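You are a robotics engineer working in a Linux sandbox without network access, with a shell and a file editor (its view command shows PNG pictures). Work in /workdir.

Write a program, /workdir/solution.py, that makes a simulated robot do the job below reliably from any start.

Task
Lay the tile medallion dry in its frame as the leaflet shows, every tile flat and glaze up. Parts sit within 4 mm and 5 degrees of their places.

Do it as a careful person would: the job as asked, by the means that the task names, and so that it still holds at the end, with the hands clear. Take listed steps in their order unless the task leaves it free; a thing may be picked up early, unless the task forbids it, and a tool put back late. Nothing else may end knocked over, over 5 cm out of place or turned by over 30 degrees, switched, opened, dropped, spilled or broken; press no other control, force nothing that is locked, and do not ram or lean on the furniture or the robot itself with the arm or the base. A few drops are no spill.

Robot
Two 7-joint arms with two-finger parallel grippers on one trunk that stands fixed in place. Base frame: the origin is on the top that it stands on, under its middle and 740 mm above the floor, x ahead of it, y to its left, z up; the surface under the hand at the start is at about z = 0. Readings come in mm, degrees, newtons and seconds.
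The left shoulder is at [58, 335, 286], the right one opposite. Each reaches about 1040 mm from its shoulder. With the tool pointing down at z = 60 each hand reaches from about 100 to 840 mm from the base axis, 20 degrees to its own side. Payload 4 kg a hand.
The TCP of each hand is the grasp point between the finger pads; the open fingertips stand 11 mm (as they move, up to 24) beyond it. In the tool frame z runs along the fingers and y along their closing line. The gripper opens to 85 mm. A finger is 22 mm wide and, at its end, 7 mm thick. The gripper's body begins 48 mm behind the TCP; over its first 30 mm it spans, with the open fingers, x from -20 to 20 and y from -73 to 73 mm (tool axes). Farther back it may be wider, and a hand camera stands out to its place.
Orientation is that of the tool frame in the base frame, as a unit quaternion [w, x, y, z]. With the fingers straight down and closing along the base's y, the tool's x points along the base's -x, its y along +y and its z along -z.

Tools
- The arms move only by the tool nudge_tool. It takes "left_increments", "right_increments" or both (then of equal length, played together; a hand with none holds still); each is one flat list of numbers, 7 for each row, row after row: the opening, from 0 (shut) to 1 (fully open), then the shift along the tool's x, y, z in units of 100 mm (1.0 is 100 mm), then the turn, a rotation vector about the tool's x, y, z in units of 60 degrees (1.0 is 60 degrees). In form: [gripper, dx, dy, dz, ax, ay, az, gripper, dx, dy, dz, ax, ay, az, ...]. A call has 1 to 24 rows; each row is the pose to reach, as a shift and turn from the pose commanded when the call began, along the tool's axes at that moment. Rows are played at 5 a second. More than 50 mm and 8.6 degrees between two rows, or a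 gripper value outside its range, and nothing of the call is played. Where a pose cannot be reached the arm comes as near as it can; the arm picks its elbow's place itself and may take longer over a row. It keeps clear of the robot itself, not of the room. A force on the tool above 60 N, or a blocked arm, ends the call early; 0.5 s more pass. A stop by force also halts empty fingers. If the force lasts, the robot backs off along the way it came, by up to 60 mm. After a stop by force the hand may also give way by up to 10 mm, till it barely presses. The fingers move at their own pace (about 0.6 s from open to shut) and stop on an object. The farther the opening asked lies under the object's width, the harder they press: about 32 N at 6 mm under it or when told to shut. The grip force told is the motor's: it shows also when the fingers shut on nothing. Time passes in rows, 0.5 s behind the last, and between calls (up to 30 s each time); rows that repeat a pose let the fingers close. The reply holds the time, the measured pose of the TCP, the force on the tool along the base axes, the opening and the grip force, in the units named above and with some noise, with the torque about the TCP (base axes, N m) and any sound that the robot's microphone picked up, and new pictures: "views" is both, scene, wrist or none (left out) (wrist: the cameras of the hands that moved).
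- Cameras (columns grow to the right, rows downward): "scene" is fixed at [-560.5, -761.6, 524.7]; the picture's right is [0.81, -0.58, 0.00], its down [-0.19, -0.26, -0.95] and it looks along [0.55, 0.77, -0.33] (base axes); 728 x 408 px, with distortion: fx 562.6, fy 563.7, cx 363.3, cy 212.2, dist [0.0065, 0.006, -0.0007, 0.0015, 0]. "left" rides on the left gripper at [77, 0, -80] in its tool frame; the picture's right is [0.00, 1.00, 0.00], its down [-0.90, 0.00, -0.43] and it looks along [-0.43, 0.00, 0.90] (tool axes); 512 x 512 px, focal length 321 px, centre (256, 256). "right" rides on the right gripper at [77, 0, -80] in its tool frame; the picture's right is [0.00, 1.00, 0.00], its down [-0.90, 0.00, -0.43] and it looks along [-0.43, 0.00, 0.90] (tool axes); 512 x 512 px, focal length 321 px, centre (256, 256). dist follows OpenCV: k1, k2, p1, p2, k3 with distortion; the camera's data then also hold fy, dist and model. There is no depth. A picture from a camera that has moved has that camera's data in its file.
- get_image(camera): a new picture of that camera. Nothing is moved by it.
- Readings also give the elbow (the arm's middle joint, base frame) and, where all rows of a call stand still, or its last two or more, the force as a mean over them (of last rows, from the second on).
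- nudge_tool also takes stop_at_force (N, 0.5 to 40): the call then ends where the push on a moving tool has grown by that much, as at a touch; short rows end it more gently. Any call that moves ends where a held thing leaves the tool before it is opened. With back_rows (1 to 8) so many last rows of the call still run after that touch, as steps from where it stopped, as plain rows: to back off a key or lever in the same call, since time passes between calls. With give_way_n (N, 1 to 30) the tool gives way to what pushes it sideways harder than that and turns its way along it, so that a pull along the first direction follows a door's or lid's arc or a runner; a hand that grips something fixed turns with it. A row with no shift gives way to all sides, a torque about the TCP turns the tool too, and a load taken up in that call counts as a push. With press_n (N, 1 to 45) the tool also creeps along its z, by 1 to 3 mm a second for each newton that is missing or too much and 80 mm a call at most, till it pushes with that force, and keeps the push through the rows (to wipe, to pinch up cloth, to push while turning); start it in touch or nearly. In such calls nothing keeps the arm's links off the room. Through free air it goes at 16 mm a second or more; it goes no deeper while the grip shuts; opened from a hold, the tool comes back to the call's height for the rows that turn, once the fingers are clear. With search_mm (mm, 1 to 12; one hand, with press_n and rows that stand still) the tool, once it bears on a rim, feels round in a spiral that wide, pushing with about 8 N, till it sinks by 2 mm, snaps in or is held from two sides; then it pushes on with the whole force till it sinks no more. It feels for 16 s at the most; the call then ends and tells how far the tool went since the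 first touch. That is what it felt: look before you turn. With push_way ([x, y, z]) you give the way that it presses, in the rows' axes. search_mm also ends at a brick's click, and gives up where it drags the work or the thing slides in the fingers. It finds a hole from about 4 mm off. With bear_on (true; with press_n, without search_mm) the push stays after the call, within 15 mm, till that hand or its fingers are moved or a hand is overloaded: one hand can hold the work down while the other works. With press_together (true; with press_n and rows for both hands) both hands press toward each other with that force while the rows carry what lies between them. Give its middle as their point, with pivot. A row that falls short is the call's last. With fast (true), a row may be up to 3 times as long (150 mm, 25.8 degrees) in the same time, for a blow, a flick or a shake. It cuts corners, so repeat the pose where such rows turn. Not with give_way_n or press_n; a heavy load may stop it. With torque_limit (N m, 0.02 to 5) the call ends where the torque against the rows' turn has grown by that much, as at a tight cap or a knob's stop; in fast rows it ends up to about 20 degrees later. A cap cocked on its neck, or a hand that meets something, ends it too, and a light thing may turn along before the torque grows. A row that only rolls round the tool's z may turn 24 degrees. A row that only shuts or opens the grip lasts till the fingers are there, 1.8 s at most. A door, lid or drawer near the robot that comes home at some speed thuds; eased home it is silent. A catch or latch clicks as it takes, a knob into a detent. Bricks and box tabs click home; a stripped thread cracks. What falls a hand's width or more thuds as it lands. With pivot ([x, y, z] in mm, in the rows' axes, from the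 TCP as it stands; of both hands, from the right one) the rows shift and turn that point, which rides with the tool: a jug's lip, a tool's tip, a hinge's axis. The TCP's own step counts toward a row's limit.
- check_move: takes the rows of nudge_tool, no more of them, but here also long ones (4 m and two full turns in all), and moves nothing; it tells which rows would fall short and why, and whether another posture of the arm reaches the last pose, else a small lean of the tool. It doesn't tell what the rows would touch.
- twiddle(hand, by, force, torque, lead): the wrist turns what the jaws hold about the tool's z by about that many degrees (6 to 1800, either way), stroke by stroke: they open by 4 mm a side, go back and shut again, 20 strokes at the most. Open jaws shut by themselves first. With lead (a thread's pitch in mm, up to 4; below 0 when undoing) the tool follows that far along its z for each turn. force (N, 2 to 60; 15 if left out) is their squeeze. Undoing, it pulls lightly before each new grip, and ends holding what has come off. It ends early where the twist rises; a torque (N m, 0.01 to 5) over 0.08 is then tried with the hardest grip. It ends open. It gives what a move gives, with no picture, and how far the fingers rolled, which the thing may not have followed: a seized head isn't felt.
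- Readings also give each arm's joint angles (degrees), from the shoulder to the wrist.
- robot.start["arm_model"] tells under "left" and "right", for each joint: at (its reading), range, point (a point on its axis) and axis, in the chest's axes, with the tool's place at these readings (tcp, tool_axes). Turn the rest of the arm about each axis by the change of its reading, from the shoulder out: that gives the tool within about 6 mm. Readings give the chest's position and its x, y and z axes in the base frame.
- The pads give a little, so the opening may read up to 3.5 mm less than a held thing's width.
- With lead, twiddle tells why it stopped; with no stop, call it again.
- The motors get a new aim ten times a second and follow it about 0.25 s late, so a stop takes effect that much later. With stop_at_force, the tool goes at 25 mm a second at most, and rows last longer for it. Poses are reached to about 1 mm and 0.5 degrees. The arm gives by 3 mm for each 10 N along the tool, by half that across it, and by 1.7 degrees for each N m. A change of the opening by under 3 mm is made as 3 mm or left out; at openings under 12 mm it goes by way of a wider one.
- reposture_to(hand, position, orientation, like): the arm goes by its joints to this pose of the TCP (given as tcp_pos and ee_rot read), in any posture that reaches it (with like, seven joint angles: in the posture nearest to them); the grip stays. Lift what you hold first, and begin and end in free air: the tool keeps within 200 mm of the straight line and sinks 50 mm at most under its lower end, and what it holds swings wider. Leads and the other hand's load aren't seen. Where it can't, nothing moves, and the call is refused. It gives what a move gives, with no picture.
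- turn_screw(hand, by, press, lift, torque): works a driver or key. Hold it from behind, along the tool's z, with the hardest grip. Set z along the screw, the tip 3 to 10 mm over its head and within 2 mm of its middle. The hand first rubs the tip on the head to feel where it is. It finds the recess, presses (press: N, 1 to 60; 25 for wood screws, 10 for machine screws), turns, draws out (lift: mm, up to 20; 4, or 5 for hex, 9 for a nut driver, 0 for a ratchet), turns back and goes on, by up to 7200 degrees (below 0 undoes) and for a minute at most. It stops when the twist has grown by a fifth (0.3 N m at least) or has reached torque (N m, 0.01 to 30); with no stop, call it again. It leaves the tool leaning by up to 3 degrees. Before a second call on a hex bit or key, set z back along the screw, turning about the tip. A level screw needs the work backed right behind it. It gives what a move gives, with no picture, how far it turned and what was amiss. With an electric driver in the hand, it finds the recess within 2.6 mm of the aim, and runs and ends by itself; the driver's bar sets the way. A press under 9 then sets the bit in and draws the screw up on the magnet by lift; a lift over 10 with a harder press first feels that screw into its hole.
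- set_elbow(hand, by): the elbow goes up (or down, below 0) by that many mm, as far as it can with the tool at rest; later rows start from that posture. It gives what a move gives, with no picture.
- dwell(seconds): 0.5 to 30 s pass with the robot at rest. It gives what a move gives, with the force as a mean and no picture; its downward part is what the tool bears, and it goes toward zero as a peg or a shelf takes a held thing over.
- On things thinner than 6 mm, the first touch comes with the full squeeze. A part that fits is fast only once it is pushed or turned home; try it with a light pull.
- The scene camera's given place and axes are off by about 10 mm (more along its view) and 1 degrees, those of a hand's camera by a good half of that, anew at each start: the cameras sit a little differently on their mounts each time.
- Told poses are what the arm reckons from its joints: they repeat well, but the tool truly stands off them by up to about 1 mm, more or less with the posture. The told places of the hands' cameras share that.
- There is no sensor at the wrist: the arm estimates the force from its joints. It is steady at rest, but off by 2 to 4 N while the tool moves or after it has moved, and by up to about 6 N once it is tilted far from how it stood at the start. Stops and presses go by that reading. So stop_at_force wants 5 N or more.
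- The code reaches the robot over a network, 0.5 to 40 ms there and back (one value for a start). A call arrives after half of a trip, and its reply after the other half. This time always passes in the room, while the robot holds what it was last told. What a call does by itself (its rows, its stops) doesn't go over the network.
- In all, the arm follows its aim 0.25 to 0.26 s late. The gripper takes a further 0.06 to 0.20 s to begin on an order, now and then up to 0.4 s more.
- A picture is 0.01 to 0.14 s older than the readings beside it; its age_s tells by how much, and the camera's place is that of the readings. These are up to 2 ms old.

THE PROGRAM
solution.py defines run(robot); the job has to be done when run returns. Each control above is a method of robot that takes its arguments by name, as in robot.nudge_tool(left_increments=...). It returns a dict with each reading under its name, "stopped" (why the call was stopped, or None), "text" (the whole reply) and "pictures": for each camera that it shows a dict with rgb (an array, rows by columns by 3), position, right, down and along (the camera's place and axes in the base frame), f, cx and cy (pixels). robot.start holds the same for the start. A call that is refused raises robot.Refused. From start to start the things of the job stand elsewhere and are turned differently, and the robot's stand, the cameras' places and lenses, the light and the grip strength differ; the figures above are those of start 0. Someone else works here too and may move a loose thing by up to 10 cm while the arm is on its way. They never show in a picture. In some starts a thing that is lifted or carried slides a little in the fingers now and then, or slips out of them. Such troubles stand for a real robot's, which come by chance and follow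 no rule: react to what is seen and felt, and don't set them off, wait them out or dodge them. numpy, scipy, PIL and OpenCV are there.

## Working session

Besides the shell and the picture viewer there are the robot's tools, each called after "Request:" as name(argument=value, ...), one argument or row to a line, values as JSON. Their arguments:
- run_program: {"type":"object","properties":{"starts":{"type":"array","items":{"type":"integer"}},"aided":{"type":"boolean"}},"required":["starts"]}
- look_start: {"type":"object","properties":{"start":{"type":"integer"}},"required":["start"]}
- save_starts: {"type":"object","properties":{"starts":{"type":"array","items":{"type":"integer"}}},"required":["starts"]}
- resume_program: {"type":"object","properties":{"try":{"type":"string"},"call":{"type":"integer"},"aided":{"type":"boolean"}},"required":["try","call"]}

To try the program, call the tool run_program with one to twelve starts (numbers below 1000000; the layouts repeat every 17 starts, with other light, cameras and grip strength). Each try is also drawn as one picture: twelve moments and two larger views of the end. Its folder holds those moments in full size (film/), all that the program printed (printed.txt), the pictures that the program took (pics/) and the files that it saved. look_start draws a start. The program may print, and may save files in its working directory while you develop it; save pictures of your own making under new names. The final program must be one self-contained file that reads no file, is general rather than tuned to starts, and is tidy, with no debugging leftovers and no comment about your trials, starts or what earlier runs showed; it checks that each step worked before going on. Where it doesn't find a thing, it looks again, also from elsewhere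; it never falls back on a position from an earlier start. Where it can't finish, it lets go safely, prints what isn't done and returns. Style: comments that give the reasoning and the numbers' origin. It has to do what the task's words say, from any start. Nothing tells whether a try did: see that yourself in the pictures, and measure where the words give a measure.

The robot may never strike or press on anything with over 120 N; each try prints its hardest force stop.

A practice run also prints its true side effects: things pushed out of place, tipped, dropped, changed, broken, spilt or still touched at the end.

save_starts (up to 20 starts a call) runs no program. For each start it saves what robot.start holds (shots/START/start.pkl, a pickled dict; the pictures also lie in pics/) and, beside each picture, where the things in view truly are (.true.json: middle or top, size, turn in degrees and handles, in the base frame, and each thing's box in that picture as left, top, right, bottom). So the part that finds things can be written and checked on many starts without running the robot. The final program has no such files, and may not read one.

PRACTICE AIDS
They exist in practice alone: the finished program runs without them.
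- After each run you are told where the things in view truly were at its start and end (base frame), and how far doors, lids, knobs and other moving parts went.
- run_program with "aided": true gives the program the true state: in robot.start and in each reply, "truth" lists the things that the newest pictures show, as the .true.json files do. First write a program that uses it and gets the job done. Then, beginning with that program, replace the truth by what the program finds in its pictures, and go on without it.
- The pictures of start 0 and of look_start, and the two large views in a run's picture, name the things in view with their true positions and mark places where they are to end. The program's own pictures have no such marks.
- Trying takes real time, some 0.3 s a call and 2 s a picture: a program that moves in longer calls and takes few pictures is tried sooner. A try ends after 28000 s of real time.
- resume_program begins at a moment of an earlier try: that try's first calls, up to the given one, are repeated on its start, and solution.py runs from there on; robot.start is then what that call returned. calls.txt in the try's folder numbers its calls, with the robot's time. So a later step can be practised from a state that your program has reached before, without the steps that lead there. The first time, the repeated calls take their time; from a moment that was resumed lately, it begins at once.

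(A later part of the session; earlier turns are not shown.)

```bash
cd /workdir; ls -la . src runs | head -80; cat src/00_head.py
```

```text
.:
total 124
drwxr-xr-x  8 agent agent  4096 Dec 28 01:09 .
drwxr-xr-x 22 root  root   4096 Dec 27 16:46 ..
-rw-r--r--  1 agent agent  1731 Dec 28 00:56 base_lib.py
-rw-r--r--  1 agent agent  2894 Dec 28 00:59 cal0.py
-rw-r--r--  1 agent agent  1643 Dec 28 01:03 col.py
-rw-r--r--  1 agent agent   826 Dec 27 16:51 ex1.py
-rw-r--r--  1 agent agent  3239 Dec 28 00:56 ex2.py
-rw-r--r--  1 agent agent  2010 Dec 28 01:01 ex3.py
-rw-r--r--  1 agent agent  4677 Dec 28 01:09 ex4.py
-rw-r--r--  1 agent agent   984 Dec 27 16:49 mont.py
-rw-r--r--  1 agent agent   918 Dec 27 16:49 mont2.py
drwxr-xr-x  2 agent agent  4096 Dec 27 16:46 pics
drwxr-xr-x 20 agent agent  4096 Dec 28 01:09 runs
drwxr-xr-x 19 agent agent  4096 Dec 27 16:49 shots
-rw-r--r--  1 agent agent 47562 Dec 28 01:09 solution.py
drwxr-xr-x  2 agent agent  4096 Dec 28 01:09 src
drwxr-xr-x  3 agent agent  4096 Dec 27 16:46 start0
-rw-r--r--  1 agent agent  2231 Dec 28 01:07 t_survey.py
drwxr-xr-x  2 agent agent  4096 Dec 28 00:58 v

runs:
total 80
drwxr-xr-x 20 agent agent 4096 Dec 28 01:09 .
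drwxr-xr-x  8 agent agent 4096 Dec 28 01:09 ..
drwxr-xr-x  4 agent agent 4096 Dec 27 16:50 002_start0
drwxr-xr-x  4 agent agent 4096 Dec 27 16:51 003_start0
drwxr-xr-x  4 agent agent 4096 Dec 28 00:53 004_start0
drwxr-xr-x  4 agent agent 4096 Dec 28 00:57 005_start0
drwxr-xr-x  4 agent agent 4096 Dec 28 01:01 006_start17
drwxr-xr-x  4 agent agent 4096 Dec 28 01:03 007_start18
drwxr-xr-x  4 agent agent 4096 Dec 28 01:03 007_start19
drwxr-xr-x  4 agent agent 4096 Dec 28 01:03 007_start20
drwxr-xr-x  4 agent agent 4096 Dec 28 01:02 007_start21
drwxr-xr-x  4 agent agent 4096 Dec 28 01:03 007_start22
drwxr-xr-x  4 agent agent 4096 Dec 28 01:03 007_start23
drwxr-xr-x  4 agent agent 4096 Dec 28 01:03 007_start24
drwxr-xr-x  4 agent agent 4096 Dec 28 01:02 007_start25
drwxr-xr-x  4 agent agent 4096 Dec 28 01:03 007_start26
drwxr-xr-x  4 agent agent 4096 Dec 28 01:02 007_start27
drwxr-xr-x  4 agent agent 4096 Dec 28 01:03 007_start28
drwxr-xr-x  4 agent agent 4096 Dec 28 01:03 007_start29
drwxr-xr-x  4 agent agent 4096 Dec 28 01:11 008_start17

src:
total 56
drwxr-xr-x 2 agent agent  4096 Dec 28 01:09 .
drwxr-xr-x 8 agent agent  4096 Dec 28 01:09 ..
-rw-r--r-- 1 agent agent  6017 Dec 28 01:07 00_head.py
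-rw-r--r-- 1 agent agent 20124 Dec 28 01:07 10_vision.py
-rw-r--r-- 1 agent agent 15325 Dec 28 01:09 20_arm.py
-rw-r--r-- 1 agent agent  1419 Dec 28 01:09 dev.py
"""Lay the tile medallion dry in its frame, in the order of the leaflet's steps.

Units are mm, degrees and newtons; places are in the base frame unless a comment says otherwise.

The joints of the medallion are about 1 mm wide, which is less than the arms and the cameras are
off. So each hand camera is first calibrated on the frame, heights are felt for with the
fingertips, and a tile is steered to its place by pictures that show it together with the frame.
"""
import itertools
import math
from collections import namedtuple

import cv2
import numpy as np
from scipy.ndimage import gaussian_filter1d
from scipy.optimize import least_squares
from scipy.spatial.transform import Rotation

# ---------------------------------------------------------------------------------------------
# The kit
# ---------------------------------------------------------------------------------------------

# Length, width, height, and the radius to which the top edges are rounded.
Size = namedtuple("Size", "length width height rounding")
SIZES = {
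    "green": Size(99.0, 49.0, 10.0, 0.5),
    "cream": Size(99.0, 49.0, 10.0, 0.5),
    "star": Size(49.0, 49.0, 10.0, 0.5),
    "pencil": Size(163.0, 13.0, 20.0, 4.0),
}

# The frame: half widths of its opening, of its rails' outside and of the board under them, and
# the heights of its floor and of the rails' top over the table.
INNER, OUTER, BOARD = 90.0, 110.0, 113.0
FLOOR, RIM = 12.0, 22.0

# The leaflet's steps 2 to 8. u runs to the right and v toward the rail marked TOP, from the
# frame's middle; turn is the direction of the tile's length. The wall tiles lie on a 50 mm grid
# round the star, and each pencil tile runs into one corner. home is the way, in u and v, in which
# a tile has something to lie against when its turn comes.
Slot = namedtuple("Slot", "name kind u v turn home")
SLOTS = (
    Slot("upper green tile", "green", 25.0, 50.0, 0.0, (0, 0)),
    Slot("star tile", "star", 0.0, 0.0, 90.0, (0, 1)),
    Slot("left cream tile", "cream", -50.0, 25.0, 90.0, (1, 0)),
    Slot("lower green tile", "green", -25.0, -50.0, 0.0, (0, 1)),
    Slot("right cream tile", "cream", 50.0, -25.0, 90.0, (-1, 1)),
    Slot("top pencil tile", "pencil", 7.0, 82.0, 0.0, (1, 0)),
    Slot("left pencil tile", "pencil", -82.0, 7.0, 90.0, (0, 1)),
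    Slot("bottom pencil tile", "pencil", -7.0, -82.0, 0.0, (-1, 0)),
    Slot("right pencil tile", "pencil", 82.0, -7.0, 90.0, (0, 0)),
)

# The leaflet is an A3 sheet that leans back on a foot.
LEAFLET_WIDTH, LEAFLET_DEPTH, LEAFLET_HEIGHT, LEAFLET_LEAN = 420.0, 193.0, 265.0, 27.0


class Trouble(Exception):
    """A step did not work; the message says what was seen or felt."""


# ---------------------------------------------------------------------------------------------
# Geometry
# ---------------------------------------------------------------------------------------------

UP = np.array([0.0, 0.0, 1.0])
FINGERS_DOWN = np.diag([-1.0, 1.0, -1.0])


def wrap(angle, period=360.0):
    return (angle + period / 2) % period - period / 2


def ramp(value, zero, one):
    return np.clip((value - zero) / (one - zero), 0.0, 1.0)


def turned(yaw, pitch=0.0, roll=0.0):
    return Rotation.from_euler("ZYX", [yaw, pitch, roll], degrees=True).as_matrix()


class Pose:
    """A place p and axes R (as columns)."""

    def __init__(self, p, R):
        self.p, self.R = np.array(p, float), np.array(R, float)

    @staticmethod
    def level(x, y, z, yaw):
        return Pose([x, y, z], turned(yaw))

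    @staticmethod
    def tool(p, yaw, pitch=0.0, roll=0.0):
        """Fingers down at yaw 0, with the camera on the -x side; pitch swings them toward it."""
        return Pose(p, turned(yaw, pitch, roll) @ FINGERS_DOWN)

    def __mul__(self, other):
        return Pose(self.p + self.R @ other.p, self.R @ other.R)

    def __call__(self, points):
        return np.asarray(points, float) @ self.R.T + self.p

    def inverse(self):
        return Pose(-self.R.T @ self.p, self.R.T)

    def shifted(self, by):
        return Pose(self.p + by, self.R)

    def at_height(self, z):
        return Pose([self.p[0], self.p[1], z], self.R)

    def varied(self, x):
        """Shifted by x[:3] along its own axes and turned about them by the vector x[3:]."""
        return self * Pose(x[:3], Rotation.from_rotvec(x[3:], degrees=True).as_matrix())

    def flattened(self, z):
        return Pose.level(self.p[0], self.p[1], z, self.yaw)

    @property
    def yaw(self):
        return math.degrees(math.atan2(self.R[1, 0], self.R[0, 0]))

    @property
    def tilt(self):
        return math.degrees(math.acos(min(1.0, abs(self.R[2, 2]))))

    @property
    def tool_angles(self):
        return Rotation.from_matrix(self.R @ FINGERS_DOWN).as_euler("ZYX", degrees=True)


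def angle_between(a, b):
    return math.degrees(Rotation.from_matrix(a.R.T @ b.R).magnitude())


def box_corners(xs, ys, zs):
    return np.array(list(itertools.product(xs, ys, zs)), float)


def plan_distance(points, pose, length, width):
    """How far points lie outside a rectangle, seen from above (below 0 inside it)."""
    local = np.abs(pose.flattened(0).inverse()(points)[..., :2]) - [length / 2, width / 2]
    return np.linalg.norm(np.maximum(local, 0), axis=-1) + np.minimum(local.max(-1), 0)


def tip_reach(opening):
    """How far the fingertips stand beyond the TCP: 24 mm shut, 11 mm open, on a 60 mm link."""
    return math.sqrt(60.0 ** 2 - (opening / 2 - 5.0) ** 2) - 35.8


class Tile:
    """A tile as last seen. Its pose is the middle of its underside, with x along its length."""

    def __init__(self, kind, pose, score=1.0):
        self.kind, self.pose, self.score = kind, pose, score
        self.size = SIZES[kind]

    def corners(self):
        length, width, height, _ = self.size
        return self.pose(box_corners((-length / 2, length / 2), (-width / 2, width / 2), (0, height)))

    def distance(self, points):
        return plan_distance(points, self.pose, self.size.length, self.size.width)
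```

```bash
cd /workdir; cat src/10_vision.py
```

```text
# ---------------------------------------------------------------------------------------------
# Pictures
# ---------------------------------------------------------------------------------------------

# Pictures are balanced so that the blue table top has this colour; that cancels the cast and the
# brightness of each camera, and all colour limits below are relative to it.
TABLE_RGB = np.array([105.0, 125.0, 147.0], np.float32)

# Per kind, weights on red, green and blue that make it brighter than all it may lie next to.
# Glare adds white, which those for green and blue cancel.
CONTRAST = {
    "green": (-0.7, 1.2, -0.5),
    "cream": (0.2, 1.0, -0.4),
    "star": (-0.5, -0.4, 0.9),
    "pencil": (1.0, -0.9, -0.6),
    "wood": (1.0, 0.0, -0.4),
}


class Camera:
    """A hand camera: where it is told to be on the tool, and how far it is off that."""

    def __init__(self, picture, tool):
        self.mount = tool.inverse() * told_pose(picture)
        self.error = np.zeros(6)
        self.calibrated = False
        self.table_rgb = TABLE_RGB

    def balance(self, views):
        """Take the table's colour as the commonest one on the table just before the robot."""
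        x, y = np.meshgrid(np.arange(120, 480, 6.0), np.arange(-360, 360, 6.0))
        points = np.stack([x, y, 0 * x], -1).reshape(-1, 3)
        samples = []
        for view in views:
            uv = view.project(points)
            u, v = uv[view.shows(uv)].round().astype(int).T
            samples.append(cv2.blur(view.raw, (3, 3))[v, u])
        logs = np.log(np.vstack(samples) + 4.0)
        hue = logs[:, [0, 2]] - logs[:, [1]]
        mode = np.median(hue, axis=0)
        for radius in (0.15, 0.1, 0.06, 0.06):
            near = np.linalg.norm(hue - mode, axis=1) < radius
            mode = hue[near].mean(0)
        self.table_rgb = (np.exp(np.median(logs[near], axis=0)) - 4.0).astype(np.float32)


def told_pose(picture):
    axes = np.array([picture["right"], picture["down"], picture["along"]]).T
    return Pose(picture["position"], Rotation.from_matrix(axes).as_matrix())


class View:
    """One picture of a hand camera."""

    def __init__(self, camera, picture, opening):
        self.camera, self.opening = camera, opening
        self.raw = np.asarray(picture["rgb"], np.float32)
        self.told = told_pose(picture)
        self.tool = self.told * camera.mount.inverse()
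        self.f = float(picture["f"])
        self.centre = np.array([picture["cx"], picture["cy"]]) - 0.5
        self.refresh()

    def refresh(self):
        """Take up the camera's latest calibration, and mask the gripper."""
        self.pose = self.told.varied(self.camera.error)
        self.rgb = self.raw * (TABLE_RGB / self.camera.table_rgb)
        self.open = np.ones(self.raw.shape[:2], np.uint8)
        self._classes = None
        gap, tip = self.opening / 2, tip_reach(self.opening)
        slack = 1.2 if self.camera.calibrated else 7.0
        self.hide(self.tool(box_corners((-38, 38), (-45, 45), (-70, -52))))
        for side in (-1, 1):
            pad = box_corners((-11 - slack, 11 + slack), (gap - slack, gap + 7 + slack), (tip - 39, tip + slack))
            back = box_corners((-9 - slack, 9 + slack), (gap + 6, gap + 15 + slack), (tip - 39, tip - 5))
            links = np.vstack([box_corners((-20, 20), (gap + 1 - slack, gap + 38), (tip - 38 + slack,)),
                               box_corners((-20, 20), (5, 75), (-55,))])
            for part in (pad, back, links):
                self.hide(self.tool(part * [1, side, 1]))

    def hide(self, corners, mask=None):
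        uv = np.clip(self.project(corners), -3000, 3000).round().astype(np.int32)
        cv2.fillConvexPoly(self.open if mask is None else mask, cv2.convexHull(uv), 0)

    def project(self, points, pose=None):
        pose = pose or self.pose
        q = (np.asarray(points, float) - pose.p) @ pose.R
        return q[..., :2] / np.maximum(q[..., 2:], 1.0) * self.f + self.centre

    def shows(self, uv, mask=None):
        mask = self.open if mask is None else mask
        rows, columns = mask.shape
        u, v = uv[..., 0], uv[..., 1]
        inside = (u > 2) & (v > 2) & (u < columns - 3) & (v < rows - 3)
        return inside & (mask[np.clip(v, 0, rows - 1).astype(int), np.clip(u, 0, columns - 1).astype(int)] > 0)

    def sample(self, image, points):
        """The image at a two-dimensional array of points, and which of them it shows."""
        uv = np.clip(self.project(points), -9, 9999).astype(np.float32)
        return cv2.remap(image, uv, None, cv2.INTER_LINEAR), self.shows(uv)

    def contrast(self, kind):
        return self.rgb @ np.array(CONTRAST[kind], np.float32)

    def classes(self):
        """For each material, from 0 to 1, how much each pixel looks like it."""
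        if self._classes is None:
            logs = np.log((cv2.GaussianBlur(self.rgb, (0, 0), 0.8) + 4.0) / (TABLE_RGB + 4.0))
            red, light, blue = logs[..., 0] - logs[..., 1], logs[..., 1], logs[..., 2] - logs[..., 1]
            # Against the table, (red, blue) is about (-0.3, -0.35) for green, (0.2, -0.3) for
            # cream, (0.45, -0.6) for wood, (0.5, -0.2) for brown and (0.15, -0.16) for grey.
            # Glare draws each of them toward grey.
            wood = ramp(red, 0.25, 0.35) * ramp(blue, -0.33, -0.43)
            self._classes = {
                "table": ramp(np.hypot(red, blue), 0.16, 0.10) * ramp(light, -1.5, -1.2),
                "wood": wood * ramp(light, -0.9, -0.6),
                "green": ramp(blue, -0.08, -0.16) * ramp(red, 0.08, 0.01),
                "cream": ramp(blue, -0.12, -0.2) * ramp(red, 0.06, 0.12) * (1 - wood) * ramp(light, -0.05, 0.15),
                "pencil": ramp(red, 0.14, 0.26) * (1 - wood) * ramp(light, 0.3, 0.1) * ramp(red + blue, -0.05, 0.05),
                "blue": ramp(blue, 0.07, 0.16),
                "white": ramp(light, 0.1, 0.35),
            }
        return self._classes


class Grid:
    """A level raster, rows along y and columns along x, on which pictures are laid out."""

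    def __init__(self, low, high, cell):
        self.low, self.cell = np.array(low, float), cell
        self.xy = np.stack(np.meshgrid(np.arange(low[0], high[0], cell), np.arange(low[1], high[1], cell)), -1)

    def points(self, z):
        return np.dstack([self.xy, np.full(self.xy.shape[:2], z)])

    def best_pose(self, layers, yaws, score):
        """Where and how turned a pattern of boxes fits best, as (score, x, y, yaw).

        score is given a function mean(layer, length, width, dx, dy), which averages a layer over a
        box of the pattern for all of the pattern's places at once.
        """
        rows, columns = self.xy.shape[:2]
        side = int(math.hypot(rows, columns)) + 2
        best = (-math.inf, 0.0, 0.0, 0.0)
        for yaw in yaws:
            back = np.zeros((2, 3))
            back[:, :2] = turned(yaw)[:2, :2]
            back[:, 2] = np.array([columns, rows]) / 2 - back[:, :2] @ [side / 2, side / 2]
            upright = [cv2.warpAffine(layer.astype(np.float32), back, (side, side),
                                      flags=cv2.INTER_LINEAR | cv2.WARP_INVERSE_MAP) for layer in layers]

            def mean(layer, length, width, dx=0.0, dy=0.0):
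                box = tuple(2 * int(extent / self.cell / 2) + 1 for extent in (length, width))
                means = cv2.blur(upright[layer], box, borderType=cv2.BORDER_CONSTANT)
                return np.roll(means, (-round(dy / self.cell), -round(dx / self.cell)), (0, 1))

            _, top, _, where = cv2.minMaxLoc(score(mean))
            if top > best[0]:
                best = (top, *(self.low + self.cell * (back @ [*where, 1])), yaw)
        return best


def work_area(cell):
    """All of the table that the arms can get at."""
    return Grid((-200, -900), (1200, 900), cell)


def ring_mean(mean, layer, length, width, band):
    """The mean over a band round a box."""
    inner, outer = length * width, (length + 2 * band) * (width + 2 * band)
    return (mean(layer, length + 2 * band, width + 2 * band) * outer
            - mean(layer, length, width) * inner) / (outer - inner)


# ---------------------------------------------------------------------------------------------
# Finding things by their colour and shape, to a few millimetres
# ---------------------------------------------------------------------------------------------

def find_frame(views):
    """The frame as a square ring of wood, or None. Its turn is known to a quarter only."""
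    grid = work_area(4.0)
    wood, seen = 0.0, 0.01
    for view in views:
        layer, shown = view.sample(view.classes()["wood"], grid.points(RIM))
        wood, seen = wood + layer * shown, seen + shown

    def score(mean):
        sides = [mean(0, 2 * INNER, 20, 0, s * 100) for s in (-1, 1)] + [mean(0, 20, 2 * INNER, s * 100) for s in (-1, 1)]
        return (np.mean(sides, 0) + np.min(sides, 0)) / 2 - mean(0, 150, 150)

    fit, x, y, yaw = grid.best_pose([wood / seen], np.arange(0, 90, 2.0), score)
    return Pose.level(x, y, 0, yaw) if fit > 0.25 else None


def turn_to_top(frame, views):
    """The frame's pose turned so that its y points at the rail with the dark lettering."""
    u, v = np.meshgrid(np.arange(-36, 36, 0.5), np.arange(INNER + 4, OUTER - 4, 0.5))
    strip = np.dstack([u, v, np.full(u.shape, RIM)])
    choices = [frame.varied([0, 0, 0, 0, 0, 90 * k]) for k in range(4)]
    ink = []
    for choice in choices:
        shares = [0.0]
        for view in views:
            red, shown = view.sample(view.rgb[..., 0], choice(strip))
            if shown.all():
                shares.append(np.mean(red < 0.62 * np.percentile(red, 70)))
        ink.append(np.median(shares[1:] or shares))
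    order = np.argsort(ink)
    if ink[order[-1]] < ink[order[-2]] + 0.04:
        return None
    return choices[order[-1]]


def map_table(views):
    """On a raster of the work area, where some picture shows bare table."""
    grid = work_area(4.0)
    bare = np.zeros(grid.xy.shape[:2], np.float32)
    for view in views:
        layer, shown = view.sample(view.classes()["table"], grid.points(0))
        bare = np.maximum(bare, layer * shown)
    return grid, bare


def find_leaflet(grid, table, frame):
    """The middle of the leaflet's lower edge, with x pointing out of its face, or None.

    It is the patch of its size that hides the table while the table shows before and beside it.
    """
    def score(mean):
        before = mean(0, 16, LEAFLET_WIDTH, 12)
        behind = mean(0, 24, LEAFLET_WIDTH - 10, -14) + mean(0, 110, LEAFLET_WIDTH - 10, -60)
        beside = [mean(0, 50, 24, -25, s * (LEAFLET_WIDTH / 2 + 16)) for s in (-1, 1)]
        return (before + beside[0] + beside[1]) / 3 - behind

    # It stands to be read by one who works at the frame, so it faces the way from TOP to bottom.
    fit, x, y, yaw = grid.best_pose([table], frame.yaw - 90 + np.arange(-44, 45, 2.0), score)
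    return Pose.level(x, y, 0, yaw) if fit > 0.55 else None


def find_tiles(view, grid, allowed, kinds=SIZES):
    """The tiles lying on the table that a picture shows, within the allowed cells of a raster."""
    found = []
    for kind in kinds:
        length, width, height, _ = SIZES[kind]
        points = grid.points(height if kind != "pencil" else 0.7 * height)
        glaze, shown = view.sample(view.classes()["blue" if kind == "star" else kind], points)
        white = view.sample(view.classes()["white"], points)[0] * shown
        glaze = glaze * shown * allowed
        blobs = cv2.morphologyEx((glaze > 0.5).astype(np.uint8), cv2.MORPH_CLOSE, np.ones((3, 3), np.uint8))
        _, labels, stats, _ = cv2.connectedComponentsWithStats(blobs)

        def score(mean):
            around = ring_mean(mean, 0, length + 4, width + 6, 8)
            if kind == "star":  # a blue border, and white in the middle
                return np.minimum(ring_mean(mean, 0, 37, 37, 6) / 0.85, 1.6 * mean(1, 22, 22)) - around
            return mean(0, length - 2, width - 2) - around

        for label, (column, row, columns, rows, cells) in enumerate(stats):
            share = cells * grid.cell ** 2 / (length * width)
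            if label == 0 or not 0.35 < share < 6:
                continue
            pad = int(20 / grid.cell)
            window = np.s_[max(row - pad, 0):row + rows + pad, max(column - pad, 0):column + columns + pad]
            xy = grid.xy[window]
            patch = Grid(xy[0, 0], xy[-1, -1] + grid.cell / 2, grid.cell)
            rest = glaze[window] * cv2.dilate((labels[window] == label).astype(np.uint8), np.ones((3, 3), np.uint8))
            # Tiles of one kind that touch make one blob: take them out of it one by one.
            for _ in range(3):
                layers = [rest, white[window]]
                yaw = patch.best_pose(layers, np.arange(0, 90 if kind == "star" else 180, 5.0), score)[3]
                fit, x, y, yaw = patch.best_pose(layers, yaw + np.arange(-3, 3.1, 1.0), score)
                if fit < 0.55:
                    break
                tile = Tile(kind, Pose.level(x, y, 0, yaw), fit)
                rest = rest * (tile.distance(patch.points(0)) > 3)
                if view.shows(view.project(tile.corners())).mean() < 0.9:
                    tile.score -= 0.3
                found.append(tile)
                if rest.sum() * grid.cell ** 2 < 0.5 * length * width:
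                    break
    return found


# ---------------------------------------------------------------------------------------------
# Measuring things by their edges, to a few tenths of a millimetre
# ---------------------------------------------------------------------------------------------

# Points on a thing's edges in its own axes, the level way out of it there, and the edge's number.
Outline = namedtuple("Outline", "points outward side")
Fit = namedtuple("Fit", "pose support seen marks")


def join_edges(edges):
    """An outline from (outward direction, distance from the middle, height, half length) each."""
    points, outward, side = [], [], []
    for number, (normal, distance, z, half) in enumerate(edges):
        normal = np.array(normal, float)
        along = np.linspace(-half, half, max(7, int(half / 1.5)))
        points.append(normal * distance + UP * z + np.outer(along, np.cross(UP, normal)))
        outward.append(np.tile(normal, (len(along), 1)))
        side.append(np.full(len(along), number))
    return Outline(np.vstack(points), np.vstack(outward), np.concatenate(side))


SIDES = ((1, 0, 0), (0, 1, 0), (-1, 0, 0), (0, -1, 0))
FRAME_OUTLINE = join_edges([(side, OUTER, RIM, OUTER - 4) for side in SIDES]
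                           + [(-np.array(side), -INNER, RIM, INNER - 4) for side in SIDES])


def tile_outline(tile, view):
    """A tile's upper edges; a rounded one is seen where the line of sight grazes it."""
    length, width, height, radius = tile.size
    eye = tile.pose.inverse()(view.pose.p)
    edges = []
    for side in SIDES:
        distance, half = (length / 2, width / 2) if side[0] else (width / 2, length / 2)
        graze = max(0.0, math.atan2(distance - eye @ side, eye[2] - height))
        edges.append((side, distance - radius * (1 - math.cos(graze)),
                      height - radius * (1 - math.sin(graze)), half - max(radius, 2.0)))
    return join_edges(edges)


def trace_edges(view, image, mask, pose, outline, reach):
    """Look across each outline point, up to reach pixels off, for the image's steepest fall."""
    uv = view.project(pose(outline.points))
    along = view.project(pose(outline.points + np.cross(UP, outline.outward))) - uv
    along /= np.linalg.norm(along, axis=1, keepdims=True) + 1e-9
    normal = along[:, ::-1] * [1, -1]
    normal *= np.sign(np.sum((view.project(pose(outline.points + outline.outward)) - uv) * normal, 1))[:, None]
    offsets = np.arange(-reach - 3, reach + 3.01, 0.25)
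    across = uv[:, None] + normal[:, None] * offsets[:, None]
    profile = np.mean([cv2.remap(image, np.clip(across + along[:, None] * step, -9, 9999).astype(np.float32), None,
                                 cv2.INTER_LINEAR, borderMode=cv2.BORDER_REPLICATE) for step in (-2, -1, 0, 1, 2)], 0)
    fall = -4 * gaussian_filter1d(profile, 2.5, axis=1, order=1)
    peaks = (fall >= np.roll(fall, 1, 1)) & (fall > np.roll(fall, -1, 1)) & (np.abs(offsets) <= reach)
    best = np.argmax(fall * peaks * np.exp(-0.5 * (offsets / reach) ** 2), axis=1).clip(1, len(offsets) - 2)
    rows = np.arange(len(uv))
    before, peak, after = fall[rows, best - 1], fall[rows, best], fall[rows, best + 1]
    offset = offsets[best] + 0.125 * np.clip((after - before) / (2 * peak - before - after + 1e-6), -1, 1)
    spots = uv + normal * offset[:, None]
    shown = view.shows(uv + 2 * normal, mask) & view.shows(uv - 2 * normal, mask)
    # The grain alone makes falls of up to about 1.5 grey levels a pixel.
    return spots, normal, shown, shown & view.shows(spots, mask) & peaks[rows, best] & (peak > 2.0)


def fit_outline(view, kind, pose, outline, spread, reach, hidden=()):
    """Move an outline from pose onto the picture's edges.

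    spread is how far the pose may be off along and about each of its axes, and reach the same in
    pixels. hidden lists the corners of things in the way. The result tells, edge by edge, how many
    points are in view and what share of these lies on an edge of the picture.
    """
    image, mask = view.contrast(kind), view.open.copy()
    for corners in hidden:
        view.hide(corners, mask)
    # An edge's points share their errors, so each edge counts as four points good to 0.3 pixels.
    weight = np.sqrt(4 / np.bincount(outline.side))[outline.side] / 0.3
    spread, x = np.array(spread, float), np.zeros(6)
    for reach in (reach, max(reach / 2, 3), max(reach / 4, 3), 2.5):
        spots, normal, shown, good = trace_edges(view, image, mask, pose.varied(x), outline, reach)

        def misses(x):
            return np.sum((view.project(pose.varied(x)(outline.points)) - spots) * normal, 1)

        for scale in (reach / 2, reach / 4, reach / 5):
            miss = misses(x)
            slope = np.stack([(misses(x + step) - miss) / 0.01 for step in np.eye(6) * 0.01], 1)
            trust = good * weight ** 2 / (1 + (miss / scale) ** 2) ** 2
            x -= np.linalg.solve(slope.T * trust @ slope + np.diag(spread ** -2),
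                                 slope.T * trust @ miss + x / spread ** 2)
    on_edge = good & (np.abs(misses(x)) < 1.2)
    seen = np.bincount(outline.side, shown)
    support = np.bincount(outline.side, on_edge) / np.maximum(seen, 1)
    return Fit(pose.varied(x), support, seen, (outline.points[on_edge], spots[on_edge], normal[on_edge]))


def share_on_edges(fit):
    return fit.support @ fit.seen / max(fit.seen.sum(), 1)


def calibrate(camera, views, frame):
    """Find the camera's error on its mount from pictures of the frame with the hand turned.

    Returns the frame's pose as this arm reckons it, or None if the pictures do not agree.
    """
    marks = []
    for view in views:
        fit = fit_outline(view, "wood", frame, FRAME_OUTLINE, (15, 15, 15, 2, 2, 3), 24)
        fit = fit_outline(view, "wood", fit.pose, FRAME_OUTLINE, (8, 8, 8, 2, 2, 2), 8)
        if share_on_edges(fit) > 0.6 and np.sum(fit.support * fit.seen > 15) >= 5:
            marks.append((view, *fit.marks))
    if len(marks) < 3:
        return None

    def placed(x):
        return frame.varied([x[6], x[7], 0, 0, 0, x[8]])

    def misses(x):
        each = [np.sum((view.project(placed(x)(points), view.told.varied(x[:6])) - spots) * normal, 1)
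                for view, points, spots, normal in marks]
        # The mount is good to about 6 mm and 0.6 degrees; that settles what the pictures leave open.
        return np.concatenate(each + [2 * x[:6] / [6, 6, 10, 0.6, 0.6, 0.6]])

    result = least_squares(misses, np.r_[camera.error, 0, 0, 0], loss="soft_l1")
    if np.median(np.abs(result.fun)) > 1.2:
        return None
    camera.error, camera.calibrated = result.x[:6], True
    return placed(result.x)
```

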